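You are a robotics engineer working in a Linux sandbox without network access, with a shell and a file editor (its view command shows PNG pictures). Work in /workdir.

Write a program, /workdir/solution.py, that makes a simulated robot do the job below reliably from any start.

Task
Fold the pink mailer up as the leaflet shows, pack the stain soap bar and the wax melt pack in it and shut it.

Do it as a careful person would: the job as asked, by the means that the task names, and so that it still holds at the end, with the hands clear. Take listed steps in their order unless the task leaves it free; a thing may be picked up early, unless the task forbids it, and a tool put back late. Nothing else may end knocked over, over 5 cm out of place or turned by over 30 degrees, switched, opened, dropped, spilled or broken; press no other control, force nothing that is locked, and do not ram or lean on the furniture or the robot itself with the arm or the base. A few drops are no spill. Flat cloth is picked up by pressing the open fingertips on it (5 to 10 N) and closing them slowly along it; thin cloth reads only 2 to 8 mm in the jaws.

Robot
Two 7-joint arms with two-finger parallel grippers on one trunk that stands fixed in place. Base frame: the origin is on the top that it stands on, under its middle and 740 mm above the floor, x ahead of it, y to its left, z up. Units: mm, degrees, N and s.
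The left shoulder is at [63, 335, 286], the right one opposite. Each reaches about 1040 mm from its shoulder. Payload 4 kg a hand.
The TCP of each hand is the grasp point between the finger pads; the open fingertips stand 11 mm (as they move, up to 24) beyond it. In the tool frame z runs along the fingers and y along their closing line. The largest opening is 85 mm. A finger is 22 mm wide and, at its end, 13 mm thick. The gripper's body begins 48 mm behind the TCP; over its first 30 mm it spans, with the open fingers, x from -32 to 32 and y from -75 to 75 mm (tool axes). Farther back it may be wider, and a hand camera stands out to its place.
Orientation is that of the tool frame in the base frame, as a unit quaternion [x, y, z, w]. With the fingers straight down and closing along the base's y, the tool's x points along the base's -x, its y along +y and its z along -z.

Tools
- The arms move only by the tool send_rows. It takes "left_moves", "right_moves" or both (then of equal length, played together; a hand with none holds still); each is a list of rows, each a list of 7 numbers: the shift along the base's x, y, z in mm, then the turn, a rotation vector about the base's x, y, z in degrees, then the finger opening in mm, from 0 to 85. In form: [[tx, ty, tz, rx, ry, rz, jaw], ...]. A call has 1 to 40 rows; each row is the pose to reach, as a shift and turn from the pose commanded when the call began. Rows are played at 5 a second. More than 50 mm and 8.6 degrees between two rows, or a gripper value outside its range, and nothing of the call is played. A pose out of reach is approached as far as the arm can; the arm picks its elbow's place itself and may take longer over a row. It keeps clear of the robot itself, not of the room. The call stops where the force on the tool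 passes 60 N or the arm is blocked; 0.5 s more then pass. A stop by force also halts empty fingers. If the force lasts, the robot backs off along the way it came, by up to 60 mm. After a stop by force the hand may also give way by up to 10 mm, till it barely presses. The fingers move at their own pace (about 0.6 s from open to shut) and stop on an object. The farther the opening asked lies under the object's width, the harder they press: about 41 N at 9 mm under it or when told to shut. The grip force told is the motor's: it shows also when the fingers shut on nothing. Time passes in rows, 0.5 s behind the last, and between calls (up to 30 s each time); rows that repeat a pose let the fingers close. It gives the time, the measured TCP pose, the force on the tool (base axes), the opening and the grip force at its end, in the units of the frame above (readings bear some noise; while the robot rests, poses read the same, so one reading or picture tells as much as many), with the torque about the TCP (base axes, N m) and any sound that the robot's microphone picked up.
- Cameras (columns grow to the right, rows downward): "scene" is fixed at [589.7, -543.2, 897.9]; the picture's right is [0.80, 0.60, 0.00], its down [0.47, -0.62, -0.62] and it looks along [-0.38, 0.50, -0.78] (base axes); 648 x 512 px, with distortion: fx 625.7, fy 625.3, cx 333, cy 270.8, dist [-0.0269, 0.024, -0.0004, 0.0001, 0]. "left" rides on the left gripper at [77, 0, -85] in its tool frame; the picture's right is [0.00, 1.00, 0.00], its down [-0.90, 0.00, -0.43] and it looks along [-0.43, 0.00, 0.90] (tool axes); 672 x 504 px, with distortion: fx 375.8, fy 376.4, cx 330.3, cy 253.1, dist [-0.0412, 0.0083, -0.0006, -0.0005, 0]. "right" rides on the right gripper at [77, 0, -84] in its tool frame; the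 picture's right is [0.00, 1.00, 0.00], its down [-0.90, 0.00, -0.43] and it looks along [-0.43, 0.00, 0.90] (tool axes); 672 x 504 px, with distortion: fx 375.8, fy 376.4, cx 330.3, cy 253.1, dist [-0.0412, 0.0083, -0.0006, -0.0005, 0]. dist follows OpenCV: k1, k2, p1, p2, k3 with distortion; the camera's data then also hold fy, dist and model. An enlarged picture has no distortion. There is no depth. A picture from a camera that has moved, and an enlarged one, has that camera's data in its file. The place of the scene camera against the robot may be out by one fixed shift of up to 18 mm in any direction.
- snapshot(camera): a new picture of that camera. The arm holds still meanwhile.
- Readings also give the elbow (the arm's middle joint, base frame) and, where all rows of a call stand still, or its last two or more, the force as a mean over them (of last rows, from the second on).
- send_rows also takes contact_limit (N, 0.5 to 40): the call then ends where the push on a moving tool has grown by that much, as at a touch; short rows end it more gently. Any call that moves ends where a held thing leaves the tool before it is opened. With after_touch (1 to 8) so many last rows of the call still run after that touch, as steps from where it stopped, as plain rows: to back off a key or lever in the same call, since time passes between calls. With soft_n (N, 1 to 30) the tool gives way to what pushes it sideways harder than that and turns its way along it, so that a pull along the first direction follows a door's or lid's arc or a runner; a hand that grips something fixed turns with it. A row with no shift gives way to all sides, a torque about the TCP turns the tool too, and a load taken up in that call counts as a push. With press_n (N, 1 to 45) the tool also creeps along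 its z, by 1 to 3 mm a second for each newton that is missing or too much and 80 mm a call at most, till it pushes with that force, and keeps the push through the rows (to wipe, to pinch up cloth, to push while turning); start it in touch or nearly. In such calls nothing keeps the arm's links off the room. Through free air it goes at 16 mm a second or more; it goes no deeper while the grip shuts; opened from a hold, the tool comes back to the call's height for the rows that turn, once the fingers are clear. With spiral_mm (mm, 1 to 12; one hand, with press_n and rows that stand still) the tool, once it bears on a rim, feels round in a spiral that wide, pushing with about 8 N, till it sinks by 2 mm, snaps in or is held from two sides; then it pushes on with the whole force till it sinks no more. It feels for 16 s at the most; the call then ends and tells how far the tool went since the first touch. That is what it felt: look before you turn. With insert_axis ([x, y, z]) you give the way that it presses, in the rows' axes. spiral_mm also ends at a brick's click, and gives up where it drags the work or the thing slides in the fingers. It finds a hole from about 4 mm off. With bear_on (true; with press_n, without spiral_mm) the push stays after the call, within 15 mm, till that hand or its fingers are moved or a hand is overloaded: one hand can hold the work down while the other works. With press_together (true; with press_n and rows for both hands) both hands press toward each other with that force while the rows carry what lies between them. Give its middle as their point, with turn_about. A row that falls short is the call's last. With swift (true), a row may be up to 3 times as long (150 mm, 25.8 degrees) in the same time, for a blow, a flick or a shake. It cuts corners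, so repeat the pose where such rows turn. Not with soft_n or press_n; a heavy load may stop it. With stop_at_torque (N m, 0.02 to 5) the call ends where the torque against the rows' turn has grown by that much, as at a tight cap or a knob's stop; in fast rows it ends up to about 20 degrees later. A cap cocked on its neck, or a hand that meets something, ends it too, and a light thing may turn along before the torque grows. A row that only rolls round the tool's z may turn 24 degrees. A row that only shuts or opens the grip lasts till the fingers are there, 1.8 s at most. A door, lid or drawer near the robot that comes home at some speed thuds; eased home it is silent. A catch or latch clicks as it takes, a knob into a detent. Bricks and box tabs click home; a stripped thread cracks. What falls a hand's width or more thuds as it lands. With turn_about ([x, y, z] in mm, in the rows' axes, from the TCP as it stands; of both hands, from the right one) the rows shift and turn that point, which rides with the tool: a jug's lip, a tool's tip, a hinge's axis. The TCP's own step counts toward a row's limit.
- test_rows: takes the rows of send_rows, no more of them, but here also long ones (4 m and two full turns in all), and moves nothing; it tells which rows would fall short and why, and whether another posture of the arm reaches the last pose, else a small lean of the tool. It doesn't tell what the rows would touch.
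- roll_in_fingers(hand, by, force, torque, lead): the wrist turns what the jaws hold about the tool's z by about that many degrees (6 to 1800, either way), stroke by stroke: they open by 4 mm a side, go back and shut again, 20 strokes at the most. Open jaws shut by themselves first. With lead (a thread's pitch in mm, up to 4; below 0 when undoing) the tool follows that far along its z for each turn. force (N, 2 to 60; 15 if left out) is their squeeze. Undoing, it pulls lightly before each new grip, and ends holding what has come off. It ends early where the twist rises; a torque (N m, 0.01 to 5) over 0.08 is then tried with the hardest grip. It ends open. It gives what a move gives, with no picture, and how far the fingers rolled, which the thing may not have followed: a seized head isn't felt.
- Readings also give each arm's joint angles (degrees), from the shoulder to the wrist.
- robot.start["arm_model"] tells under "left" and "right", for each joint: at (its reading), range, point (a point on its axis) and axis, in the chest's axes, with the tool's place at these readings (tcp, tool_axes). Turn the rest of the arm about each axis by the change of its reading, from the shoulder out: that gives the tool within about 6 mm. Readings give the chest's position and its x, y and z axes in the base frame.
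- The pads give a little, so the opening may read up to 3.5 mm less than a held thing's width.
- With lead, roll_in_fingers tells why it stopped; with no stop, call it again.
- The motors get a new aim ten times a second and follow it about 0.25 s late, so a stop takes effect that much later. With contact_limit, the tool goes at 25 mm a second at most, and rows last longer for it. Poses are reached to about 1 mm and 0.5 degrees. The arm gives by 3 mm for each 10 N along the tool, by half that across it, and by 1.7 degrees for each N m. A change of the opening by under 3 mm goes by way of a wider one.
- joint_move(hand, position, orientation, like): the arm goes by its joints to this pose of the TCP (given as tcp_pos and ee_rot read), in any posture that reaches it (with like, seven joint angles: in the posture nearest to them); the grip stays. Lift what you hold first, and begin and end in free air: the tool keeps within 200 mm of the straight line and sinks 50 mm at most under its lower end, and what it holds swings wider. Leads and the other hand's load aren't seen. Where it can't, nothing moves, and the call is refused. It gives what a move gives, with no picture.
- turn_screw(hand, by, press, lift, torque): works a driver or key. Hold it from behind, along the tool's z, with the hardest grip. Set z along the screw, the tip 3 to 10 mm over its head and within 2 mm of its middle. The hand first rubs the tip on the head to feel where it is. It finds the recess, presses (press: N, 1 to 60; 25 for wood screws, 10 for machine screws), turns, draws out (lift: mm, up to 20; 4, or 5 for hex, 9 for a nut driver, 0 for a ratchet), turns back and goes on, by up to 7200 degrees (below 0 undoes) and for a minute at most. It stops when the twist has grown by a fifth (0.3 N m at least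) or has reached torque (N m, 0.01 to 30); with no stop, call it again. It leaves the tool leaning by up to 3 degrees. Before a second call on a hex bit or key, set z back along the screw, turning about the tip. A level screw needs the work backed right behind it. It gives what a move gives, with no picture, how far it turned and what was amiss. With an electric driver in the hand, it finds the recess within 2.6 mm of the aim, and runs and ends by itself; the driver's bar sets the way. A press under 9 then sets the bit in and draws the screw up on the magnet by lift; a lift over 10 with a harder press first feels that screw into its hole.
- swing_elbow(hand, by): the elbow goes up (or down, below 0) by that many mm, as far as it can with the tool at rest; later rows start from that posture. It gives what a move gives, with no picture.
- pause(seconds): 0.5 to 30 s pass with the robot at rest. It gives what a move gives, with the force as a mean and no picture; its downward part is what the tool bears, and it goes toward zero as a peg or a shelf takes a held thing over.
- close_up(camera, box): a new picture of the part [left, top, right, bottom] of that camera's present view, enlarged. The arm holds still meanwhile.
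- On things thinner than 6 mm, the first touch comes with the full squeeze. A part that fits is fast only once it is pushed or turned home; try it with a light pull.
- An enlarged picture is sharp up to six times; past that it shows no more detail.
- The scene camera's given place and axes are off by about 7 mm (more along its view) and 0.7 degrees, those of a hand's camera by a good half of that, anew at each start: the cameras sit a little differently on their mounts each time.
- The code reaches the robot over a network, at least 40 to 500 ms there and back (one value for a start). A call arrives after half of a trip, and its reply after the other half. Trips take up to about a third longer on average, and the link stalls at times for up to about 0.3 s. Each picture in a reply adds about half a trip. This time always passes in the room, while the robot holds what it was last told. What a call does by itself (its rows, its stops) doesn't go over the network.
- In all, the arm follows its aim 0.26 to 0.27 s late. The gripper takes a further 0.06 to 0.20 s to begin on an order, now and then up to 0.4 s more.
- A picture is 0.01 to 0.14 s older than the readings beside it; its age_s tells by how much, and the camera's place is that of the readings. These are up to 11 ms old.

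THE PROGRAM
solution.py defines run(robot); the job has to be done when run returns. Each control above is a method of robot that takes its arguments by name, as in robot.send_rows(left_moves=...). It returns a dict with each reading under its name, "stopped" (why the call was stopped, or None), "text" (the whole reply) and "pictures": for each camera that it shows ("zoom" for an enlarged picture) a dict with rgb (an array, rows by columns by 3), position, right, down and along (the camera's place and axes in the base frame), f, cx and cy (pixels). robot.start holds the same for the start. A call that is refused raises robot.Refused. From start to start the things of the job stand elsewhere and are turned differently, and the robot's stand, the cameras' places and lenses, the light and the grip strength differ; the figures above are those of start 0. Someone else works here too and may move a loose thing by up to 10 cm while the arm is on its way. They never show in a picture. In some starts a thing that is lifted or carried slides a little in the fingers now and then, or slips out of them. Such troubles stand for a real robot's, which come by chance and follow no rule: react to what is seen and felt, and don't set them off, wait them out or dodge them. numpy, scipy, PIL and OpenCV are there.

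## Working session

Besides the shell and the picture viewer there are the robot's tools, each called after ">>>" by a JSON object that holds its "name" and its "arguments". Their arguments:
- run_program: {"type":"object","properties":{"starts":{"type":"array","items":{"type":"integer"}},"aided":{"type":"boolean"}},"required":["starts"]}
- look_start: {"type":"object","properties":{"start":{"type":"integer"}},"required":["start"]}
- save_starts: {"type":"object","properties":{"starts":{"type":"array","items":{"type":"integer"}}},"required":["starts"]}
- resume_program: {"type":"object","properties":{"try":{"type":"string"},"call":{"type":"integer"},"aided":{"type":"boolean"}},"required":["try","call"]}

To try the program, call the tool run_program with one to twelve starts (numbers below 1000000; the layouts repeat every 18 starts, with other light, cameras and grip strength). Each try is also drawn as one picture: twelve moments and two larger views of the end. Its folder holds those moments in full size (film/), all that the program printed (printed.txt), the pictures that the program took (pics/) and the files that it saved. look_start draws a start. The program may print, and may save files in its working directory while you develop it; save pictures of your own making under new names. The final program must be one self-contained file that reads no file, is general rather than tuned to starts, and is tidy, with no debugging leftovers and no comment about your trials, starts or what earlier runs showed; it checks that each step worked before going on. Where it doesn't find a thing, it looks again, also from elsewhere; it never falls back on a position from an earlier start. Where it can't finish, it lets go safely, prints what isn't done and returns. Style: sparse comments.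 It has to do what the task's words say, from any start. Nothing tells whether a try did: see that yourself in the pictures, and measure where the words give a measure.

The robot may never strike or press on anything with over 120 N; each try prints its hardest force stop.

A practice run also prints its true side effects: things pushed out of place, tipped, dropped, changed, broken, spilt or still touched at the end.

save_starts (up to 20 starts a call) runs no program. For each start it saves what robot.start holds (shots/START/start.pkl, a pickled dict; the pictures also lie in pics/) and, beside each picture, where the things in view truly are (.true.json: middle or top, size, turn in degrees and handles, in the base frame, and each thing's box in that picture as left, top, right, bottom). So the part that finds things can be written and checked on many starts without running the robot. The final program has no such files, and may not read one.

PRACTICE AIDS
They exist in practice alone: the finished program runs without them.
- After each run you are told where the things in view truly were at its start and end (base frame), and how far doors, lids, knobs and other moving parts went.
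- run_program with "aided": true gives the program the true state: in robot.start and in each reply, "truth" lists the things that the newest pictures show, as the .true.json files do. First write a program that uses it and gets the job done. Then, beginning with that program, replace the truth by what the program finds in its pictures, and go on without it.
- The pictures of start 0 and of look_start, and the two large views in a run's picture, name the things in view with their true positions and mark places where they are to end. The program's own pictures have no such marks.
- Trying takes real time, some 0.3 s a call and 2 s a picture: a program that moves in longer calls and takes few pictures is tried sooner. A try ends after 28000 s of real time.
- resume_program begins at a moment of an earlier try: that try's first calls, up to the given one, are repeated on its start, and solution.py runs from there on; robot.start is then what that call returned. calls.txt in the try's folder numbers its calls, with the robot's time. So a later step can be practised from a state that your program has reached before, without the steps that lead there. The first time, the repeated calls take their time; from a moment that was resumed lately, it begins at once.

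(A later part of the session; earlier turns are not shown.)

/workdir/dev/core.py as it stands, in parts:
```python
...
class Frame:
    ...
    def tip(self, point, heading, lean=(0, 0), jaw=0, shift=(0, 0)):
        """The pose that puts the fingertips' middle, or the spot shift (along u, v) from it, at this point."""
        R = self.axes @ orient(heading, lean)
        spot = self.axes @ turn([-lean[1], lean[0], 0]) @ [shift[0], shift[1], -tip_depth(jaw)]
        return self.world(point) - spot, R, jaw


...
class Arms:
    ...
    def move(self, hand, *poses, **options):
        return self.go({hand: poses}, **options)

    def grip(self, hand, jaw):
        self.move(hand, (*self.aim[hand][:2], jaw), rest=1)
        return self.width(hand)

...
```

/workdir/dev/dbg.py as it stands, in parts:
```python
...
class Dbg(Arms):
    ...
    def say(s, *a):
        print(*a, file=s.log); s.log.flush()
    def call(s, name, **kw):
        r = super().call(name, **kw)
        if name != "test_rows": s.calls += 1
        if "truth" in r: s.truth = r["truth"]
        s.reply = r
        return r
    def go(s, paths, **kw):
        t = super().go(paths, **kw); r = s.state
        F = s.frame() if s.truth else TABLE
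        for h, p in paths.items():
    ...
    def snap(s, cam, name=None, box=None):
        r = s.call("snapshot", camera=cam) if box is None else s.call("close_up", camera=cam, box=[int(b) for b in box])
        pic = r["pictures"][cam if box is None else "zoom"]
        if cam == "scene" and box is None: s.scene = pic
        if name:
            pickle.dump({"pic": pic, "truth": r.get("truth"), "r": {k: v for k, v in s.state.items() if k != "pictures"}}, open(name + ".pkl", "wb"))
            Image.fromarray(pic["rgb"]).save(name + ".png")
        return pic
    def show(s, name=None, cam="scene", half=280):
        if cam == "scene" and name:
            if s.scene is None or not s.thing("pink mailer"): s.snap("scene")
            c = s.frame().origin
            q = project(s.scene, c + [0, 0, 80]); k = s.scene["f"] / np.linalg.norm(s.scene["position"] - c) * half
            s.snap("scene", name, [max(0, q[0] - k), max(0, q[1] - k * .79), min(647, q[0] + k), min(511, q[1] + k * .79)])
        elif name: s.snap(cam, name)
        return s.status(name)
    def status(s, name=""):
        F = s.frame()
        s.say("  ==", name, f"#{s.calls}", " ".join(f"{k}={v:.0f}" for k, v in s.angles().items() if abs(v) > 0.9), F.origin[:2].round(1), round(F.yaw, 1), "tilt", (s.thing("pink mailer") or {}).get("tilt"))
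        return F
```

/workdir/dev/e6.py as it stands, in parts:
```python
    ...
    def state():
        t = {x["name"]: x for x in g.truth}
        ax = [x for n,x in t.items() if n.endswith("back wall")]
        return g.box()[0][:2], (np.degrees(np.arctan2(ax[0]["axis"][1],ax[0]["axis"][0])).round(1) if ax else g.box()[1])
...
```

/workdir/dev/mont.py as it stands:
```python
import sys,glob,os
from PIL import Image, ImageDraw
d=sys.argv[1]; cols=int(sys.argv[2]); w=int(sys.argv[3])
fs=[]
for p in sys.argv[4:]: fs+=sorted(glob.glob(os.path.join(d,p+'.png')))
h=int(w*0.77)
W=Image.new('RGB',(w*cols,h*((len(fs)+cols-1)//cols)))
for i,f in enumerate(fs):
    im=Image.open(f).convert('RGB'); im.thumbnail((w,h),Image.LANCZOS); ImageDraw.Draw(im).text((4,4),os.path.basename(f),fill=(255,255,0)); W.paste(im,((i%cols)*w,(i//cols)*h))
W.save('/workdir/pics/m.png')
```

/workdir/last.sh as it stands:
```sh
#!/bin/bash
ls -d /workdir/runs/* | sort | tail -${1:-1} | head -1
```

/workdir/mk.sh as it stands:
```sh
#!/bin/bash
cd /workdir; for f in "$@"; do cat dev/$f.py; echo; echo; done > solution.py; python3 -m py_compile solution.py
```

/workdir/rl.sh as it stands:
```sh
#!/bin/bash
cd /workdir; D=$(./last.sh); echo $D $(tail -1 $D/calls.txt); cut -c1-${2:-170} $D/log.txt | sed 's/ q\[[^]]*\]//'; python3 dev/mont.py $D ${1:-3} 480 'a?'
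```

```bash
cd /workdir && ./rl.sh 3 | sed 's/ lt=-1//; s/ li=1//; s/ tilt 0//'
```

```text
/workdir/runs/046_start10 150 278.7 s close_up
  ==  #1 ri=37 rt=52 ro=4 lfe=69 rbe=69 lbe=68 rfe=69 F=67 B=70 L=8 [283.2   0. ] 90.3
#2 t222 l tip[162,1,7] e[4.1,-0.3,1.0] F[5.6,1.4,3.9] w3.3 ri=31 rt=89 rbe=69 rfe=69 lfe=69 lbe=68 F=67 B=70 L=8
  ==  #3 ri=31 rt=89 rbe=69 rfe=69 lfe=69 lbe=68 F=67 B=70 [283.2   0. ] 90.0
#4 t224 l tip[164,1,8] e[2.3,0.2,0.8] F[5.4,0.5,0.5] w3.3 ri=28 rt=62
#5 t225 r tip[-49,-6,18] e[0.3,0.7,-14.5] F[-0.6,0.5,0.5] w0.0 rt=60 ro=2
  ==  #6 ri=29 rt=60 ro=2 lfe=69 lbe=68 rbe=69 rfe=69 F=67 B=70 L=8 [283.   -2.6] 90.0
#7 t227 r tip[-50,-5,89] e[-0.5,0.7,1.1] F[0.4,-0.1,0.1] w0.0 ri=29
#8 t228 r tip[-108,-35,95] e[-0.2,-0.2,0.5] F[-0.6,-0.5,1.9] w0.0 
#9 t232 r tip[-108,-35,86] e[-0.2,0.3,0.9] F[0.2,1.0,-0.7] w84.6 
#10 t233 r tip[-107,0,79] e[-0.1,0.2,1.2] F[0.0,0.0,0.2] w84.6 
#11 t235 r tip[-107,0,66] e[-0.2,-0.1,1.7] F[-0.3,0.1,2.7] w85.3 
#12 t238 r tip[-107,0,59] e[0.4,-0.1,5.0] F[-1.1,-1.1,9.6] w44.3 lw=-4 L=4
  == a0 #13 ri=30 rt=59 ro=2 lfe=70 lbe=68 rbe=69 rfe=69 lw=-4 L=4 [283.   -2.3] 90.0
  == a4 #14 ri=30 rt=59 ro=2 lfe=70 lbe=68 rbe=69 rfe=69 lw=-4 L=4 [283.   -2.3] 90.0
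#15 t244 l tip[103,0,69] e[0.0,-0.2,3.7] F[2.8,1.8,7.4] w3.1 ri=-28 rt=35 lfe=71 ro=83 rbe=89 rfe=89 lw=-1 L=5
  ==  #16 ri=-28 rt=35 lfe=71 lbe=69 ro=83 rbe=89 rfe=89 lw=-1 [283.   -3.7] 90.0
#17 t245 l tip[104,0,67] e[-1.1,-0.2,0.9] F[0.4,-0.1,0.3] w25.1 ri=-5 rt=40 ro=72
#18 t247 l tip[126,0,146] e[-0.2,-0.3,0.9] F[-0.2,-0.4,0.5] w29.9 lbe=69 ri=2 rt=44 F=88 B=86
  ==  #19 lfe=72 lbe=69 lw=-1 ri=2 rt=44 L=5 F=88 B=86 [283.  -4.] 90.0
#20 t249 l tip[212,-2,60] e[-1.4,-1.0,0.0] F[-1.0,0.6,0.1] w55.3 ro=34
  ==  #21 lfe=71 lbe=69 ri=2 lw=-1 rt=44 ro=34 L=5 F=89 B=86 [283.   -3.8] 90.0
#22 t252 l tip[148,-2,58] e[-0.5,-0.4,0.5] F[0.7,-0.6,0.4] w55.3 rt=65 ri=21 ro=48 rfe=85 rbe=83
  ==  #23 rt=65 ri=21 lfe=71 lbe=69 ro=48 lw=-1 rfe=85 rbe=83 [283.   -3.7] 90.0
#24 t254 l tip[116,-2,59] e[-0.2,-0.7,1.2] F[0.9,-0.4,0.3] w55.3 rt=69 ri=23 ro=70 rfe=88 rbe=87
  ==  #25 rt=69 ri=23 ro=70 lfe=71 lbe=68 rfe=88 rbe=87 lw=-1 L=5 [283.   -3.7] 90.0
#26 t256 l tip[79,-2,72] e[-0.6,-0.5,0.8] F[1.1,0.2,0.1] w55.6 rt=56 ri=15 ro=87 rfe=89 rbe=89
  == a1 #27 rt=56 ri=15 ro=87 lfe=70 lbe=68 rfe=89 rbe=89 lw=-1 L=5 [283.   -3.7] 90.0
#28 t258 l tip[78,-1,64] e[0.1,-0.2,0.1] F[0.8,0.5,1.1] w49.5 rt=66 ri=23
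  ==  #29 rt=66 ri=23 ro=88 lfe=70 lbe=68 rfe=89 rbe=89 lw=-1 L=5 [283.   -3.7] 90.0
#30 t260 l tip[78,-1,59] e[0.2,-1.1,0.2] F[0.8,0.6,0.4] w47.5 rt=72 ri=28
  ==  #31 rt=72 ri=28 ro=88 lfe=70 lbe=68 rfe=89 rbe=89 lw=-1 F=88 [283.   -3.7] 90.0
#32 t262 l tip[78,-1,53] e[-0.6,-0.9,0.8] F[-0.4,0.4,0.3] w46.2 rt=78 ri=34
  ==  #33 rt=78 ri=34 ro=88 rfe=89 rbe=89 lfe=70 lbe=68 lw=-1 F=88 [283.   -3.7] 90.0
#34 t264 l tip[80,-1,43] e[-0.7,-0.7,1.2] F[0.3,-0.2,0.8] w42.6 rt=85 ri=40
  ==  #35 rt=85 ri=40 ro=88 rfe=89 rbe=89 lfe=70 lbe=68 lw=-1 F=88 [283.   -3.7] 90.0
#36 t266 l tip[84,-1,37] e[-0.7,-1.1,1.1] F[-1.5,0.1,1.6] w37.9 rt=93 ri=43
  ==  #37 rt=93 ri=46 ro=88 rfe=89 rbe=89 lfe=70 lbe=68 lw=-2 F=88 [283.   -3.7] 90.0
#38 t268 l tip[88,-1,33] e[-0.6,-0.7,0.8] F[-1.7,-0.1,2.2] w26.7 rt=98 ri=54 ro=89
  ==  #39 rt=98 ri=54 ro=89 rfe=89 rbe=89 lfe=70 lbe=68 lw=-2 F=88 [283.   -3.7] 90.0
#40 t270 l tip[90,-1,32] e[-1.3,-1.0,0.8] F[-3.0,0.1,0.5] w20.3 ri=63 lbe=67
  ==  #41 rt=98 ri=63 ro=89 rfe=90 rbe=89 lfe=70 lbe=67 lw=-2 F=88 [283.2  -3. ] 90.0
#42 t272 l tip[91,-1,32] e[-2.4,-1.3,1.7] F[-3.0,1.4,2.0] w19.7 rt=95 ri=67 lfe=68
  ==  #43 rt=95 ri=67 ro=89 rfe=90 rbe=89 lfe=68 lbe=66 lw=-2 F=89 [283.2  -2. ] 90.0
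#44 t274 l tip[91,0,32] e[-2.4,-1.0,2.0] F[-3.8,0.2,2.4] w19.2 rt=92 ri=71 lfe=66 lbe=64
  ==  #45 rt=92 ri=71 ro=89 rfe=90 rbe=89 lfe=66 lbe=64 lw=-2 F=89 [283.3  -0.7] 89.7
#46 t275 l tip[91,-1,32] e[-2.9,-1.2,2.2] F[-3.8,0.4,1.8] w18.6 rt=90 ri=75 lfe=64 lbe=62
  ==  #47 rt=89 ri=75 ro=89 rfe=90 rbe=89 lfe=64 lbe=62 lw=-2 F=89 [283.3   0.3] 89.7
  == a2 #48 rt=89 ri=76 ro=89 rfe=90 rbe=89 lfe=64 lbe=62 lw=-2 F=89 [283.3   0.3] 89.7
#49 t278 l tip[94,0,32] e[-0.6,-0.5,0.4] F[-1.2,-0.3,1.5] w40.5 rt=86 ri=64
  == a3 #50 rt=86 ro=88 ri=64 rbe=89 rfe=89 lfe=64 lbe=62 lw=-2 F=89 [283.3   0.6] 89.7
  == a6 #51 rt=86 ro=88 ri=64 rbe=89 rfe=89 lfe=63 lbe=62 lw=-2 F=89 [283.3   0.6] 89.7
```

```bash
cd /workdir && python3 - <<'EOF'
import pickle,glob
for n in ("a1","a2","a3"):
    d=pickle.load(open(f"runs/046_start10/{n}.pkl","rb")); r=d["r"]
    print(n, r["left_grip_width"], r["left_grasp_force"], r["left_wrist_force"], r["left_wrist_torque"])
EOF
```

```text
a1 55.6 0.8 [-0.2, 1.1, 0.1] [-0.02, -0.02, 0.01]
a2 18.6 23.0 [-0.4, -3.8, 1.8] [-0.35, -0.11, -0.03]
a3 40.5 0.9 [-0.4, -1.0, 0.3] [-0.06, -0.01, -0.01]
```

View /workdir/pics/m.png

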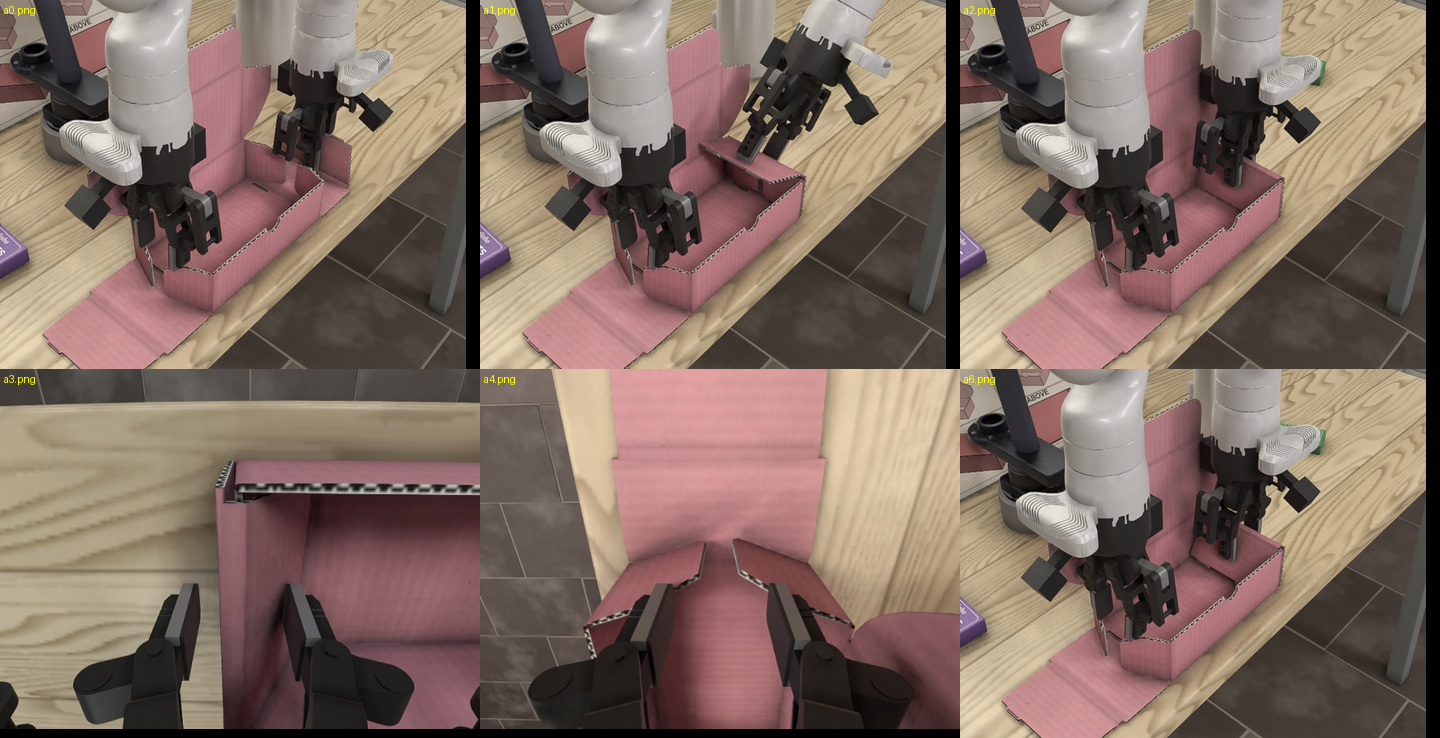

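```bash
cd /workdir
cat > dev/e26.py <<'EOF'
def run(robot):
    g = Dbg(robot); g.snap("scene")
    F = g.status()
    h, s = "left", 1
    Q = lambda u, z, jaw: F.tip([s * u, 0, z], -90, (0, 0), jaw)
    def st(): g.snap("scene"); g.say(g.state["left_grasp_force"]); return g.status()
    g.move(h, Q(92, 30, 0), rest=3); st()
    g.move(h, Q(94, 30, 0), rest=3); st()
    g.move(h, Q(94, 36, 0), step=3, rest=2); st()
    g.move(h, Q(94, 26, 0), step=3, rest=2); st()
    g.show("a0", "left")
    g.grip(h, 40); st()
    g.show("a1", "left"); g.show("a2")
EOF
./mk.sh core dbg ops e26
```

```text
(no output)
```

>>> {"name": "resume_program", "arguments": {"try": "046_start10", "call": 147, "aided": true}}

```text
start 10: the program ran to its end; ended at 288 s after 14 calls; force stops 0; side effects: gift box left front ear is still touched; gift box left dust is still touched; gift box left back ear is still touched; gift box right inner is still touched; picture: runs/047_start10/film.png
truly, at the start (base frame, mm): pink mailer middle [214.0, 93.0, 2.0], turned 112.0 degrees; stain soap bar middle [166.0, 394.0, 10.0], turned -157.0 degrees; pink mailer inside top [210.0, 92.0, 3.0], turned 112.0 degrees; wax melt pack middle [89.0, -202.0, 10.0], turned -3.0 degrees; pink mailer left front ear middle [343.0, 15.0, 2.0], turned to -0.0 degrees (shut 90.0, open 0.0); pink mailer front wall middle [298.0, 128.0, 2.0], turned to 0.0 degrees (shut 90.0, open 0.0); pink mailer left outer wall middle [264.0, -27.0, 2.0], turned to -0.0 degrees (shut 90.0, open 0.0); pink mailer left wall top middle [277.0, -59.0, 2.0], turned to 0.0 degrees (shut 90.0, open 0.0); pink mailer left inner wall middle [290.0, -91.0, 2.0], turned to 0.0 degrees (shut 90.0, open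 0.0); pink mailer left back ear middle [178.0, -53.0, 2.0], turned to 0.0 degrees (shut 90.0, open 0.0); pink mailer right front ear middle [250.0, 239.0, 2.0], turned to -0.0 degrees (shut 90.0, open 0.0); pink mailer back wall middle [130.0, 59.0, 2.0], turned to -0.0 degrees (shut 90.0, open 0.0); pink mailer right outer wall middle [165.0, 213.0, 2.0], turned to -0.0 degrees (shut 90.0, open 0.0); pink mailer right wall top middle [151.0, 246.0, 2.0], turned to 0.0 degrees (shut 90.0, open 0.0); pink mailer left lid wing middle [90.0, -77.0, 2.0], turned to 0.0 degrees (shut 90.0, open 0.0)
truly, at the end (base frame, mm): pink mailer middle [282.0, 4.0, 2.0], turned 90.0 degrees; stain soap bar middle [166.0, 394.0, 10.0], turned -157.0 degrees; pink mailer inside top [278.0, 4.0, 3.0], turned 90.0 degrees; wax melt pack middle [89.0, -202.0, 10.0], turned -3.0 degrees; pink mailer right wall top middle [282.0, 102.0, 65.0], turned to 76.3 degrees (shut 90.0, open 0.0); pink mailer right inner wall middle [282.0, 81.0, 41.0], turned to 70.8 degrees (shut 90.0, open 0.0); pink mailer right outer wall middle [282.0, 104.0, 33.0], turned to 87.5 degrees (shut 90.0, open 0.0); pink mailer right front ear middle [315.0, 100.0, 32.0], turned to 89.4 degrees (shut 90.0, open 0.0); pink mailer left front ear middle [319.0, -105.0, 32.0], turned to 56.5 degrees (shut 90.0, open 0.0); pink mailer left back ear middle [244.0, -105.0, 33.0], turned to 55.9 degrees (shut 90.0, open 0.0); pink mailer left lid wing middle [223.0, -106.0, 123.0], turned to -1.5 degrees (shut 90.0, open 0.0); pink mailer left outer wall middle [282.0, -126.0, 2.0], turned to 0.8 degrees (shut 90.0, open 0.0); pink mailer right lid wing middle [223.0, 115.0, 123.0], turned to 0.5 degrees (shut 90.0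, open 0.0); pink mailer left wall top middle [282.0, -160.0, 2.0], turned to -1.1 degrees (shut 90.0, open 0.0); pink mailer front wall middle [341.0, 4.0, 33.0], turned to 90.4 degrees (shut 90.0, open 0.0); pink mailer back wall middle [222.0, 4.0, 33.0], turned to 87.7 degrees (shut 90.0, open 0.0)
truly, parts that move: pink mailer left front ear turns from 90 (shut) to 0 (open) degrees: -0 at the start, -0 to 72 on the way, 56.5 at the end; pink mailer front wall turns from 90 (shut) to 0 (open) degrees: 0 at the start, 0 to 90.4 on the way, 90.4 at the end; pink mailer left outer wall turns from 90 (shut) to 0 (open) degrees: -0 at the start, -0 to 1 on the way, 0.8 at the end; pink mailer left wall top turns from 90 (shut) to 0 (open) degrees: 0 at the start, -1.1 to 0 on the way, -1.1 at the end; pink mailer left inner wall turns from 90 (shut) to 0 (open) degrees: 0 at the start, 0 to 1 on the way, 1 at the end; pink mailer left back ear turns from 90 (shut) to 0 (open) degrees: 0 at the start, 0 to 69.8 on the way, 55.9 at the end; pink mailer right front ear turns from 90 (shut) to 0 (open) degrees: -0 at the start, -0 to 89.6 on the way, 89.4 at the end; pink mailer back wall turns from 90 (shut) to 0 (open) degrees: -0 at the start, -0 to 87.7 on the way, 87.7 at the end
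```

```bash
cd /workdir && ./rl.sh 3 | sed 's/ lt=-1//; s/ li=1//; s/ tilt 0//'
```

```text
/workdir/runs/047_start10 161 288.2 s close_up
  ==  #1 rt=88 ri=76 ro=89 rfe=90 rbe=89 lfe=66 lbe=64 lw=-2 F=90 [283.   0.] 90.0
#2 t277 l tip[92,-1,32] e[-0.1,-1.0,2.4] F[-3.3,-0.8,10.3] w17.9 rt=88 ri=78 ro=89 rfe=90 rbe=89 lfe=66 lbe=64 F=90
22.1
  ==  #3 rt=87 ri=78 ro=89 rfe=90 rbe=89 lfe=66 lbe=64 lw=-2 F=90 [283.   0.] 90.0
#4 t279 l tip[92,-1,32] e[-1.9,-0.9,2.5] F[-5.4,-0.1,9.9] w17.8 
22.3
  ==  #5 rt=86 ri=79 ro=89 rfe=90 rbe=89 lfe=65 lbe=63 lw=-2 F=90 [283.    0.3] 90.0
#6 t281 l tip[92,-1,35] e[1.9,0.0,-1.1] F[-2.3,-0.5,1.5] w16.1 rt=82 ri=86 lfe=59 lbe=58
18.5
  ==  #7 rt=82 ri=86 ro=89 rfe=90 rbe=89 lfe=59 lbe=58 lw=-2 F=90 [282.   4.] 90.0 tilt 1
#8 t284 l tip[92,-1,33] e[1.9,0.2,6.7] F[1.0,1.0,24.9] w16.1 rt=80 ri=88 lfe=58
18.6
  ==  #9 rt=80 ri=88 ro=90 rfe=90 rbe=90 lfe=58 lbe=57 lw=-2 F=90 [282.    4.3] 90.0
  == a0 #10 rt=80 ri=88 ro=90 rfe=90 rbe=90 lfe=57 lbe=56 lw=-2 F=90 [282.    4.3] 90.0
#11 t287 l tip[92,-1,36] e[2.8,0.4,7.8] F[-0.4,0.0,1.2] w40.5 rt=76 ri=71 lbe=56
0.4
  ==  #12 rt=76 ri=71 ro=88 rfe=89 rbe=89 lfe=57 lbe=56 lw=-2 F=90 [282.    4.3] 90.0
  == a1 #13 rt=76 ri=71 ro=88 rfe=89 rbe=89 lfe=57 lbe=56 lw=-2 F=90 [282.    4.3] 90.0
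  == a2 #14 rt=76 ri=71 ro=88 rfe=89 rbe=89 lfe=57 lbe=56 lw=-2 F=90 [282.    4.3] 90.0
```

```bash
cd /workdir && python3 - <<'EOF'
import pickle,glob
for f in sorted(glob.glob("runs/04[0-7]*/a*.pkl")+glob.glob("runs/039*/a*.pkl")):
    d=pickle.load(open(f,"rb")); r=d["r"]
    print(f[5:], r["left_grip_width"], r["left_grasp_force"], r["right_grip_width"], r["right_grasp_force"])
d=pickle.load(open("runs/047_start10/a0.pkl","rb"))
print(d["r"]["text"][:1500])
for t in d["truth"]: print({k:v for k,v in t.items() if k!="box"})
EOF
```

```text
039_start10/a0.pkl 9.2 24.0 45.3 0.0
039_start10/a1.pkl 30.5 0.8 45.3 0.1
040_start10/a0.pkl 9.9 24.0 44.9 0.1
040_start10/a1.pkl 9.9 24.0 44.9 0.1
040_start10/a2.pkl 39.8 0.2 44.9 0.3
040_start10/a3.pkl 39.8 0.2 44.9 0.3
041_start10/a0.pkl 15.4 3.0 45.0 0.1
041_start10/a1.pkl 15.4 3.0 45.0 0.1
041_start10/a2.pkl 40.3 0.3 45.0 0.3
041_start10/a3.pkl 40.3 0.3 45.0 0.3
042_start10/a0.pkl 15.1 5.1 45.1 0.0
042_start10/a1.pkl 15.1 5.1 45.1 0.0
042_start10/a2.pkl 40.9 0.5 45.1 0.2
042_start10/a3.pkl 40.9 0.5 45.1 0.2
043_start10/a0.pkl 3.6 14.4 44.6 0.8
043_start10/a1.pkl 51.0 2.6 44.3 0.1
043_start10/a2.pkl 11.7 9.0 44.9 0.0
043_start10/a3.pkl 40.7 0.5 44.4 0.0
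043_start10/a4.pkl 3.6 14.4 44.6 0.8
043_start10/a5.pkl 0.0 14.4 45.0 0.0
043_start10/a6.pkl 40.7 0.5 44.4 0.0
044_start10/a0.pkl 3.1 13.8 0.0 19.8
044_start10/a1.pkl 3.3 14.1 0.0 20.0
044_start10/a2.pkl 3.3 14.1 0.0 20.0
045_start10/a0.pkl 3.6 14.3 43.8 0.7
045_start10/a1.pkl 51.7 3.5 43.6 0.1
045_start10/a2.pkl 44.5 2.1 44.1 0.8
045_start10/a3.pkl 46.5 1.2 44.1 0.5
045_start10/a4.pkl 3.6 14.3 43.8 0.7
045_start10/a6.pkl 46.5 1.2 44.1 0.5
046_start10/a0.pkl 2.8 14.2 44.3 0.3
046_start10/a1.pkl 55.6 0.8 45.6 0.0
046_start10/a2.pkl 18.6 23.0 45.2 0.1
046_start10/a3.pkl 40.5 0.9 45.2 0.2
046_start10/a4.pkl 2.8 14.2 44.3 0.3
046_start10/a6.pkl 40.5 0.9 45.2 0.2
047_start10/a0.pkl 16.1 18.6 44.6 0.1
047_start10/a1.pkl 40.5 0.4 44.6 0.0
047_start10/a2.pkl 40.5 0.4 44.6 0.0
clock: 283.6
left_tcp_pos: [282.8, 95.9, 56.7]
left_ee_rot: [1.0, -0.001, 0.002, -0.003]
left_wrist_force: [-0.3, 0.7, 25.1]
left_mean force: [-0.97, 0.96, 24.87]
left_wrist_torque: [-0.18, 0.1, 0.02]
left_grip_width: 16.1
left_grasp_force: 18.6
left_joint angles: [22.9, 33.0, -32.1, 127.7, -142.3, -28.9, 95.4]
left_elbow: [272.1, 248.6, 639.4]
right_tcp_pos: [283.4, -109.2, 78.5]
right_ee_rot: [-0.707, 0.708, 0.0, 0.001]
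right_wrist_force: [0.0, -0.4, 8.1]
right_mean force: [0.14, -0.5, 7.54]
right_wrist_torque: [-0.03, 0.01, 0.01]
right_grip_width: 44.6
right_grasp_force: 0.1
right_joint angles: [63.0, 25.3, 24.3, 129.8, -21.7, 28.6, -111.6]
right_elbow: [149.8, -167.9, 666.2]
left joints allow a turn about the tool's z of: [110.0, -300.0]
chest position: [-0.1, 0.1, 285.9]
chest axes: [[1.0, 0.0, 0.0003], [0.0, 1.0, 0.0], [-0.0003, 0.0, 1.0]]
{'name': 'pink mailer', 'centre': [282.0, 4.0, 2.0], 'size': [196.0, 118.0, 3.0], 'yaw': 90.0, 'tilt': 0, 'foot_top_z': [0.0, 3.0]}
{'name': 'stain soap bar', 'centre': [166.0, 394.0, 10.0], 'size': [85.0, 50.0, 19.0], 'yaw': -157.0, 'tilt': 0, 'foot_top_z': [0.0, 19.0]}
{'name': 'pink mailer inside', 'top': [278.0, 4.0, 3.0], 'size': [152.0, 91.0], 'yaw': 90.0}
{'name': 'wax melt pack', 'centre': [89.0, -202.0, 10.0], 'size': [90.0, 50.0, 20.0], 'yaw': -3.0, 'tilt': 0, 'foot_top_z': [0.0, 20.0]}
{'name': 'pink mailer right wall top', 'centre': [282.0, 99.0, 65.0], 'moves': 'turns', 'axis': [1.0, 0.0, 0.0], 'pivot': [282.0, 103.0, 65.0], 'now': 79.5, 'shut_open': [90.0, 0.0]}
{'name': 'pink mailer right inner wall', 'centre': [282.0, 90.0, 35.0], 'handles': [[282.0, 85.0, 13.0]], 'moves': 'turns', 'axis': [1.0, 0.0, 0.0], 'pivot': [282.0, 96.0, 66.0], 'now': 88.3, 'shut_open': [90.0, 0.0]}
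{'name': 'pink mailer right outer wall', 'centre': [282.0, 103.0, 33.0], 'moves': 'turns', 'axis': [1.0, 0.0, 0.0], 'pivot': [282.0, 103.0, 2.0], 'now': 89.7, 'shut_open': [90.0, 0.0]}
{'name': 'pink mailer right front ear', 'centre': [315.0, 99.0, 32.0], 'handles': [[294.0, 100.0, 27.0]], 'moves': 'turns', 'axis': [-0.01, 0.0, 1.0], 'pivot': [341.0, 99.0, 34.0], 'now': 89.5, 'shut_open': [90.0, 0.0]}
{'name': 'pink mailer right back ear', 'centre': [248.0, 99.0, 33.0], 'handles': [[269.0, 100.0, 30.0]], 'moves': 'turns', 'axis': [0.04, 0.0, -1.0], 'pivot': [222.0, 99.0, 34.0], 'now': 89.5, 'shut_open': [90.0, 0.0]}
{'name': 'pink mailer left front ear', 'centre': [319.0, -105.0, 32.0], 'handles': [[301.0, -116.0, 28.0]], 'moves': 'turns', 'axis': [0.01, 0.0, -1.0], 'pivot': [341.0, -91.0, 34.0], 'now': 57.4, 'shut_open': [90.0, 0.0]}
{'name': 'pink mailer left back ear', 'centre': [244.0, -105.0, 33.0], 'handles': [[261.0, -117.0, 29.0]], 'moves': 'turns', 'axis': [-0.04, 0.0, 1.0], 'pivot': [222.0, -91.0, 34.0], 'now': 56.5, 'shut_open': [90.0, 0.0]}
{'name': 'pink mailer left lid wing', 'centre': [223.0, -106.0, 123.0], 'handles': [[222.0, -129.0, 135.0]], 'moves': 'turns', 'axis': [0.05, 0.0, 1.0], 'pivot': [223.0, -83.0, 120.0], 'now': -1.5, 'shut_open': [90.0, 0.0]}
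{'name': 'pink mailer left outer wall', 'centre': [282.0, -126.0, 2.0], 'moves': 'turns', 'axis': [-1.0, 0.0, 0.0], 'pivot': [282.0, -94.0, 2.0], 'now': 0.8, 'shut_open': [90.0, 0.0]}
{'name': 'pink mailer right lid wing', 'centre': [224.0, 115.0, 123.0], 'handles': [[224.0, 137.0, 135.0]], 'moves': 'turns', 'axis': [-0.05, 0.0, -1.0], 'pivot': [223.0, 91.0, 120.0], 'now': 0.5, 'shut_open': [90.0, 0.0]}
{'name': 'pink mailer left wall top', 'centre': [282.0, -161.0, 2.0], 'moves': 'turns', 'axis': [-1.0, 0.0, 0.0], 'pivot': [282.0, -157.0, 2.0], 'now': -1.1, 'shut_open': [90.0, 0.0]}
{'name': 'pink mailer front wall', 'centre': [341.0, 4.0, 33.0], 'moves': 'turns', 'axis': [0.0, -1.0, 0.0], 'pivot': [341.0, 4.0, 2.0], 'now': 90.4, 'shut_open': [90.0, 0.0]}
```

View /workdir/runs/047_start10/a0.png

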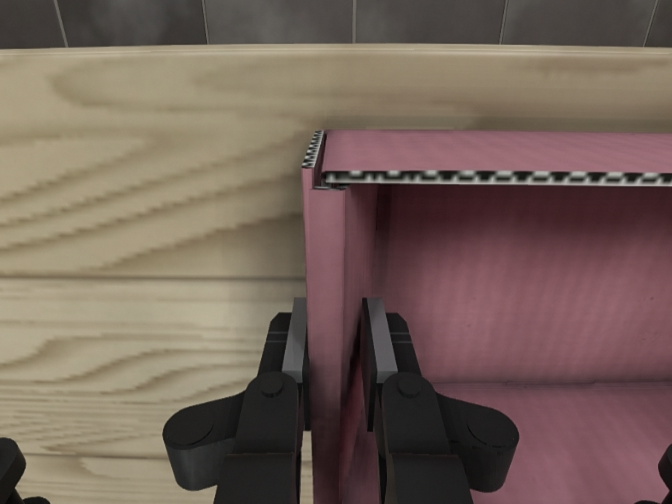

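```bash
cd /workdir
cat > dev/e26.py <<'EOF'
def run(robot):
    g = Dbg(robot); g.snap("scene")
    F = g.status()
    h, s = "left", 1
    Q = lambda u, z, jaw: F.tip([s * u, 0, z], -90, (0, 0), jaw)
    def st(): g.snap("scene"); g.say(g.state["left_grasp_force"]); return g.status()
    g.move(h, Q(84, 28, 36), Q(84, 20, 35), step=4, rest=1); st()
    g.move(h, Q(85, 13, 33), step=4, rest=1); st()
    g.move(h, Q(88, 12, 24), step=4, rest=1); st()
    g.move(h, Q(91, 12, 12), step=4, rest=2); st()
    g.move(h, Q(93, 12, 0), step=4, rest=3); st()
    g.move(h, Q(94, 15, 0), step=3, rest=2); st()
    g.move(h, Q(94, 9, 0), step=3, rest=2); st()
    g.show("a0", "left")
    g.grip(h, 30); st()
    g.show("a1", "left"); g.show("a2")
EOF
./mk.sh core dbg ops e26
```

```text
(no output)
```

>>> {"name": "resume_program", "arguments": {"try": "046_start10", "call": 136, "aided": true}}

```text
start 10: the program ran to its end; ended at 285 s after 20 calls; force stops 0; side effects: gift box left front ear is still touched; gift box left dust is still touched; gift box left back ear is still touched; picture: runs/048_start10/film.png
truly, at the start (base frame, mm): pink mailer middle [214.0, 93.0, 2.0], turned 112.0 degrees; stain soap bar middle [166.0, 394.0, 10.0], turned -157.0 degrees; pink mailer inside top [210.0, 92.0, 3.0], turned 112.0 degrees; wax melt pack middle [89.0, -202.0, 10.0], turned -3.0 degrees; pink mailer left front ear middle [343.0, 15.0, 2.0], turned to -0.0 degrees (shut 90.0, open 0.0); pink mailer front wall middle [298.0, 128.0, 2.0], turned to 0.0 degrees (shut 90.0, open 0.0); pink mailer left outer wall middle [264.0, -27.0, 2.0], turned to -0.0 degrees (shut 90.0, open 0.0); pink mailer left wall top middle [277.0, -59.0,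 2.0], turned to 0.0 degrees (shut 90.0, open 0.0); pink mailer left inner wall middle [290.0, -91.0, 2.0], turned to 0.0 degrees (shut 90.0, open 0.0); pink mailer left back ear middle [178.0, -53.0, 2.0], turned to 0.0 degrees (shut 90.0, open 0.0); pink mailer right front ear middle [250.0, 239.0, 2.0], turned to -0.0 degrees (shut 90.0, open 0.0); pink mailer back wall middle [130.0, 59.0, 2.0], turned to -0.0 degrees (shut 90.0, open 0.0); pink mailer right outer wall middle [165.0, 213.0, 2.0], turned to -0.0 degrees (shut 90.0, open 0.0); pink mailer right wall top middle [151.0, 246.0, 2.0], turned to 0.0 degrees (shut 90.0, open 0.0); pink mailer left lid wing middle [90.0, -77.0, 2.0], turned to 0.0 degrees (shut 90.0, open 0.0)
truly, at the end (base frame, mm): pink mailer middle [283.0, -4.0, 2.0], turned 90.0 degrees; stain soap bar middle [166.0, 394.0, 10.0], turned -157.0 degrees; pink mailer inside top [279.0, -4.0, 3.0], turned 90.0 degrees; wax melt pack middle [89.0, -202.0, 10.0], turned -3.0 degrees; pink mailer right inner wall middle [283.0, 87.0, 35.0], turned to 101.7 degrees (shut 90.0, open 0.0); pink mailer right outer wall middle [283.0, 94.0, 33.0], turned to 89.7 degrees (shut 90.0, open 0.0); pink mailer right wall top middle [283.0, 91.0, 65.0], turned to 77.5 degrees (shut 90.0, open 0.0); pink mailer right front ear middle [316.0, 91.0, 32.0], turned to 89.5 degrees (shut 90.0, open 0.0); pink mailer right back ear middle [248.0, 91.0, 33.0], turned to 89.5 degrees (shut 90.0, open 0.0); pink mailer left front ear middle [317.0, -108.0, 32.0], turned to 70.4 degrees (shut 90.0, open 0.0); pink mailer left back ear middle [246.0, -108.0, 33.0], turned to 68.5 degrees (shut 90.0, open 0.0); pink mailer left lid wing middle [221.0, -114.0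, 123.0], turned to -1.5 degrees (shut 90.0, open 0.0); pink mailer left outer wall middle [282.0, -134.0, 2.0], turned to 0.5 degrees (shut 90.0, open 0.0); pink mailer left wall top middle [282.0, -169.0, 2.0], turned to -1.1 degrees (shut 90.0, open 0.0); pink mailer right lid wing middle [222.0, 106.0, 123.0], turned to 0.5 degrees (shut 90.0, open 0.0); pink mailer front wall middle [342.0, -4.0, 33.0], turned to 89.8 degrees (shut 90.0, open 0.0)
truly, parts that move: pink mailer left front ear turns from 90 (shut) to 0 (open) degrees: -0 at the start, -0 to 72 on the way, 70.4 at the end; pink mailer front wall turns from 90 (shut) to 0 (open) degrees: 0 at the start, 0 to 89.9 on the way, 89.8 at the end; pink mailer left outer wall turns from 90 (shut) to 0 (open) degrees: -0 at the start, -0 to 1 on the way, 0.5 at the end; pink mailer left wall top turns from 90 (shut) to 0 (open) degrees: 0 at the start, -1.1 to 0 on the way, -1.1 at the end; pink mailer left inner wall turns from 90 (shut) to 0 (open) degrees: 0 at the start, 0 to 1 on the way, 1 at the end; pink mailer left back ear turns from 90 (shut) to 0 (open) degrees: 0 at the start, 0 to 69.8 on the way, 68.5 at the end; pink mailer right front ear turns from 90 (shut) to 0 (open) degrees: -0 at the start, -0 to 89.6 on the way, 89.5 at the end; pink mailer back wall turns from 90 (shut) to 0 (open) degrees: -0 at the start, -0 to 86.8 on the way, 86.8 at the end
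```

```bash
cd /workdir && ./rl.sh 3 | sed 's/ lt=-1//; s/ li=1//; s/ tilt 0//'
```

```text
/workdir/runs/048_start10 156 284.9 s close_up
  ==  #1 rt=94 ri=46 ro=88 rfe=89 rbe=89 lfe=70 lbe=68 lw=-1 F=89 [283.   -3.2] 90.0
#2 t269 l tip[84,0,19] e[-0.2,-0.4,-0.9] F[-1.3,-0.0,0.3] w35.5 ri=53 ro=89 rt=98 rfe=89 rbe=89 lfe=70 lbe=68 F=89 B=87
0.7
  ==  #3 ri=53 ro=89 rt=98 rfe=89 rbe=89 lfe=70 lbe=68 lw=-2 F=89 B=87 [283.  -3.] 90.0
#4 t271 l tip[85,0,13] e[0.3,-0.2,0.2] F[-0.6,-0.0,-0.1] w33.0 ri=58
1.2
  ==  #5 ri=58 ro=89 rt=98 rfe=90 rbe=90 lfe=70 lbe=68 lw=-2 F=89 B=87 [283.  -3.] 90.0
#6 t272 l tip[87,-1,13] e[-0.8,-0.6,0.5] F[-0.9,-0.7,2.2] w26.9 ri=64
5.4
  ==  #7 ri=64 ro=89 rt=98 rfe=90 rbe=89 lfe=70 lbe=68 lw=-2 F=89 B=87 [283.  -3.] 90.0
#8 t274 l tip[91,0,14] e[0.5,-0.1,1.6] F[-0.2,0.3,4.6] w18.9 ri=93 rt=77
16.7
  ==  #9 ri=95 ro=90 rt=75 rfe=90 rbe=90 lfe=69 lbe=67 lw=-2 F=90 [283.   -2.2] 90.0
#10 t276 l tip[95,0,13] e[1.3,0.4,1.7] F[2.1,0.2,6.3] w9.1 ri=109 rt=71
23.5
  ==  #11 ri=109 ro=90 rt=71 rfe=90 rbe=90 lfe=70 lbe=68 lw=-2 F=90 [282.2  -4. ] 90.0
#12 t278 l tip[95,0,14] e[0.2,-0.3,-0.5] F[1.0,0.8,-0.5] w9.1 
23.5
  ==  #13 ri=109 ro=90 rt=71 rfe=90 rbe=90 lfe=70 lbe=68 lw=-2 F=90 [283.  -4.] 90.0
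#14 t280 l tip[95,0,13] e[0.3,-0.3,4.6] F[3.1,2.0,13.7] w9.1 
23.9
  ==  #15 ri=108 ro=90 rt=72 rfe=90 rbe=90 lfe=70 lbe=68 lw=-2 F=90 [283.  -4.] 90.0
  == a0 #16 ri=108 ro=90 rt=72 rfe=90 rbe=90 lfe=70 lbe=68 lw=-2 F=90 [283.  -4.] 90.0
#17 t283 l tip[95,0,14] e[0.3,-0.4,4.5] F[0.0,0.1,0.2] w30.4 ri=102 rt=77
0.1
  ==  #18 ri=102 ro=90 rt=77 rfe=90 rbe=90 lfe=70 lbe=68 lw=-2 F=90 [283.  -4.] 90.0
  == a1 #19 ri=102 ro=90 rt=77 rfe=90 rbe=90 lfe=70 lbe=68 lw=-2 F=90 [283.  -4.] 90.0
  == a2 #20 ri=102 ro=90 rt=77 rfe=90 rbe=90 lfe=70 lbe=68 lw=-2 F=90 [283.  -4.] 90.0
```

```bash
cd /workdir
python3 - <<'EOF'
import re
s=open('/workdir/dev/dbg.py').read()
s=s.replace("        s.reply = r\n","        s.reply = r\n        for l in r.get('text','').split('\\n'):\n            if re.search('click|sound|thud|hear|crack', l): s.say('   SOUND', s.calls, l)\n")
open('/workdir/dev/dbg.py','w').write(s)
EOF
cat > dev/e26.py <<'EOF'
def run(robot):
    g = Dbg(robot); g.snap("scene")
    F = g.status()
    g.say([k for k in robot.start])
    h, s = "left", 1
    Q = lambda u, z, jaw: F.tip([s * u, 0, z], -90, (0, 0), jaw)
    def st(): g.snap("scene"); return g.status()
    g.move(h, Q(94, 80, 30), Q(97, 76, 0), rest=2); st()
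    for z in (68, 64, 60, 56):
        g.move(h, Q(97, z, 0), step=3, rest=2); st()
    g.move(h, Q(97, 80, 0)); st()
    g.move(h, F.tip([20, 0, 110], -90, (-25, -10), 60), rest=2)
    g.show("a0", "left"); g.show("a1")
    g.move(h, F.tip([20, 0, 110], 0, (-25, -10), 60), rest=2)
    g.show("a2", "left")
EOF
./mk.sh core dbg ops e26
```

```text
(no output)
```

>>> {"name": "resume_program", "arguments": {"try": "048_start10", "call": 154, "aided": true}}

```text
start 10: the program ran to its end; ended at 303 s after 18 calls; force stops 0; side effects: gift box left front ear is still touched; gift box left dust is still touched; gift box left back ear is still touched; picture: runs/049_start10/film.png
truly, at the start (base frame, mm): pink mailer middle [214.0, 93.0, 2.0], turned 112.0 degrees; stain soap bar middle [166.0, 394.0, 10.0], turned -157.0 degrees; pink mailer inside top [210.0, 92.0, 3.0], turned 112.0 degrees; wax melt pack middle [89.0, -202.0, 10.0], turned -3.0 degrees; pink mailer left front ear middle [343.0, 15.0, 2.0], turned to -0.0 degrees (shut 90.0, open 0.0); pink mailer front wall middle [298.0, 128.0, 2.0], turned to 0.0 degrees (shut 90.0, open 0.0); pink mailer left outer wall middle [264.0, -27.0, 2.0], turned to -0.0 degrees (shut 90.0, open 0.0); pink mailer left wall top middle [277.0, -59.0, 2.0], turned to 0.0 degrees (shut 90.0, open 0.0); pink mailer left inner wall middle [290.0, -91.0, 2.0], turned to 0.0 degrees (shut 90.0, open 0.0); pink mailer left back ear middle [178.0, -53.0, 2.0], turned to 0.0 degrees (shut 90.0, open 0.0); pink mailer right front ear middle [250.0, 239.0, 2.0], turned to -0.0 degrees (shut 90.0, open 0.0); pink mailer back wall middle [130.0, 59.0, 2.0], turned to -0.0 degrees (shut 90.0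, open 0.0); pink mailer right outer wall middle [165.0, 213.0, 2.0], turned to -0.0 degrees (shut 90.0, open 0.0); pink mailer right wall top middle [151.0, 246.0, 2.0], turned to 0.0 degrees (shut 90.0, open 0.0); pink mailer left lid wing middle [90.0, -77.0, 2.0], turned to 0.0 degrees (shut 90.0, open 0.0)
truly, at the end (base frame, mm): pink mailer middle [283.0, -4.0, 2.0], turned 90.0 degrees; stain soap bar middle [166.0, 394.0, 10.0], turned -157.0 degrees; pink mailer inside top [279.0, -4.0, 3.0], turned 90.0 degrees; wax melt pack middle [89.0, -202.0, 10.0], turned -3.0 degrees; pink mailer left front ear middle [317.0, -108.0, 32.0], turned to 70.3 degrees (shut 90.0, open 0.0); pink mailer right wall top middle [283.0, 91.0, 64.0], turned to 91.5 degrees (shut 90.0, open 0.0); pink mailer left back ear middle [246.0, -108.0, 33.0], turned to 68.3 degrees (shut 90.0, open 0.0); pink mailer left lid wing middle [221.0, -114.0, 123.0], turned to -1.5 degrees (shut 90.0, open 0.0); pink mailer left outer wall middle [282.0, -134.0, 2.0], turned to 0.5 degrees (shut 90.0, open 0.0); pink mailer right lid wing middle [222.0, 107.0, 123.0], turned to 0.4 degrees (shut 90.0, open 0.0); pink mailer right inner wall middle [283.0, 87.0, 33.0], turned to 87.9 degrees (shut 90.0, open 0.0); pink mailer lid middle [221.0, -4.0, 122.0], turned to 5.0 degrees (shut 90.0, open 0.0); pink mailer right outer wall middle [283.0, 95.0, 33.0], turned to 89.5 degrees (shut 90.0, open 0.0); pink mailer right front ear middle [316.0, 91.0, 32.0], turned to 89.5 degrees (shut 90.0, open 0.0); pink mailer right back ear middle [249.0, 91.0, 33.0], turned to 89.5 degrees (shut 90.0, open 0.0); pink mailer left wall top middle [282.0, -169.0, 2.0], turned to -1.1 degrees (shut 90.0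, open 0.0)
truly, parts that move: pink mailer left front ear turns from 90 (shut) to 0 (open) degrees: -0 at the start, -0 to 70.4 on the way, 70.3 at the end; pink mailer front wall turns from 90 (shut) to 0 (open) degrees: 0 at the start, 0 to 89.9 on the way, 89.8 at the end; pink mailer left outer wall turns from 90 (shut) to 0 (open) degrees: -0 at the start, -0 to 0.8 on the way, 0.5 at the end; pink mailer left wall top turns from 90 (shut) to 0 (open) degrees: 0 at the start, -1.1 to 0 on the way, -1.1 at the end; pink mailer left inner wall turns from 90 (shut) to 0 (open) degrees: 0 at the start, 0 to 1 on the way, 0.9 at the end; pink mailer left back ear turns from 90 (shut) to 0 (open) degrees: 0 at the start, 0 to 68.5 on the way, 68.3 at the end; pink mailer right front ear turns from 90 (shut) to 0 (open) degrees: -0 at the start, -0 to 90 on the way, 89.5 at the end; pink mailer back wall turns from 90 (shut) to 0 (open) degrees: -0 at the start, -0 to 86.9 on the way, 86.5 at the end
```

```bash
cd /workdir && ./rl.sh 3 400 | sed 's/ lt=-1//; s/ li=1//; s/ tilt 0//'
```

```text
/workdir/runs/049_start10 172 302.5 s snapshot
  ==  #1 ri=102 ro=90 rt=77 rfe=90 lfe=70 lbe=68 lw=-2 F=90 B=86 [283.  -4.] 90.0
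['stopped', 'text', 'clock', 'left_tcp_pos', 'left_ee_rot', 'left_wrist_force', 'left_wrist_torque', 'left_grip_width', 'left_grasp_force', 'left_joint angles', 'left_elbow', 'right_tcp_pos', 'right_ee_rot', 'right_wrist_force', 'right_wrist_torque', 'right_grip_width', 'right_grasp_force', 'right_joint angles', 'right_elbow', 'chest position', 'chest axes', 'taken', 'truth', 'pictures', 'arm_mode
#2 t286 l tip[97,2,71] e[-0.3,1.5,-5.0] F[0.1,-0.2,0.0] w0.1 rt=78 lfe=70 lbe=68 ri=102 ro=90 rfe=90 L=5
  ==  #3 rt=78 lfe=70 lbe=68 ri=102 ro=90 rbe=90 rfe=90 lw=-2 L=5 [283.  -4.] 90.0
   SOUND 4 heard: click, click
#4 t288 l tip[96,1,66] e[-1.0,0.8,-1.8] F[0.5,1.8,8.0] w0.1 rt=81 ri=99 rbe=90
    ['heard: click, click']
  ==  #5 rt=81 ri=99 ro=90 lfe=70 lbe=68 rfe=90 lw=-2 L=5 [283.  -4.] 90.0
#6 t290 l tip[95,1,66] e[-1.4,0.8,1.9] F[1.1,3.3,18.9] w0.1 
  ==  #7 rt=82 ri=98 ro=90 lfe=70 lbe=68 rfe=90 lw=-2 L=5 [283.  -4.] 90.0
#8 t292 l tip[95,1,65] e[-1.9,0.9,5.4] F[2.3,4.1,27.1] w0.1 rt=88 ri=93
  ==  #9 rt=88 ri=93 ro=90 lfe=70 lbe=68 rfe=90 lw=-2 L=5 [283.  -4.] 90.0
#10 t294 l tip[95,1,65] e[-2.1,0.9,9.1] F[3.8,4.7,38.3] w0.1 rt=93 ri=88
  ==  #11 rt=93 ro=90 ri=88 lfe=70 lbe=68 rfe=90 lw=-2 L=5 [283.  -4.] 90.0
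#12 t296 l tip[96,1,76] e[-1.0,0.6,-4.4] F[0.8,-0.7,-0.5] w0.1 
  ==  #13 rt=92 lfe=70 lbe=68 ri=88 ro=90 rbe=90 rfe=90 lw=-2 L=5 [283.  -4.] 90.0
#14 t297 l tip[68,0,90] e[52.4,2.3,-18.6] F[0.1,0.5,-0.4] w60.3 
    ['left hand out of reach, approached as far as the arm can: row 2 (row 2: the arm would meet the other arm; short by 11.0 mm and 3.0 degrees)']
  == a0 #15 rt=92 lfe=70 lbe=68 lw=-2 ri=88 ro=90 rfe=90 rbe=90 L=5 [283.  -4.] 90.0
  == a1 #16 rt=92 lfe=70 lbe=68 lw=-2 ri=88 ro=90 rfe=90 rbe=90 L=5 [283.  -4.] 90.0
#17 t302 l tip[62,0,91] e[45.9,2.2,-16.9] F[-0.4,-0.3,0.3] w60.3 
    ['left hand out of reach, approached as far as the arm can: row 2 (row 2: the arm would meet the other arm; short by 3.0 mm and 6.0 degrees)']
  == a2 #18 lfe=70 rt=92 lbe=68 lw=-2 ri=88 L=5 ro=90 rfe=90 rbe=90 [283.  -4.] 90.0
```

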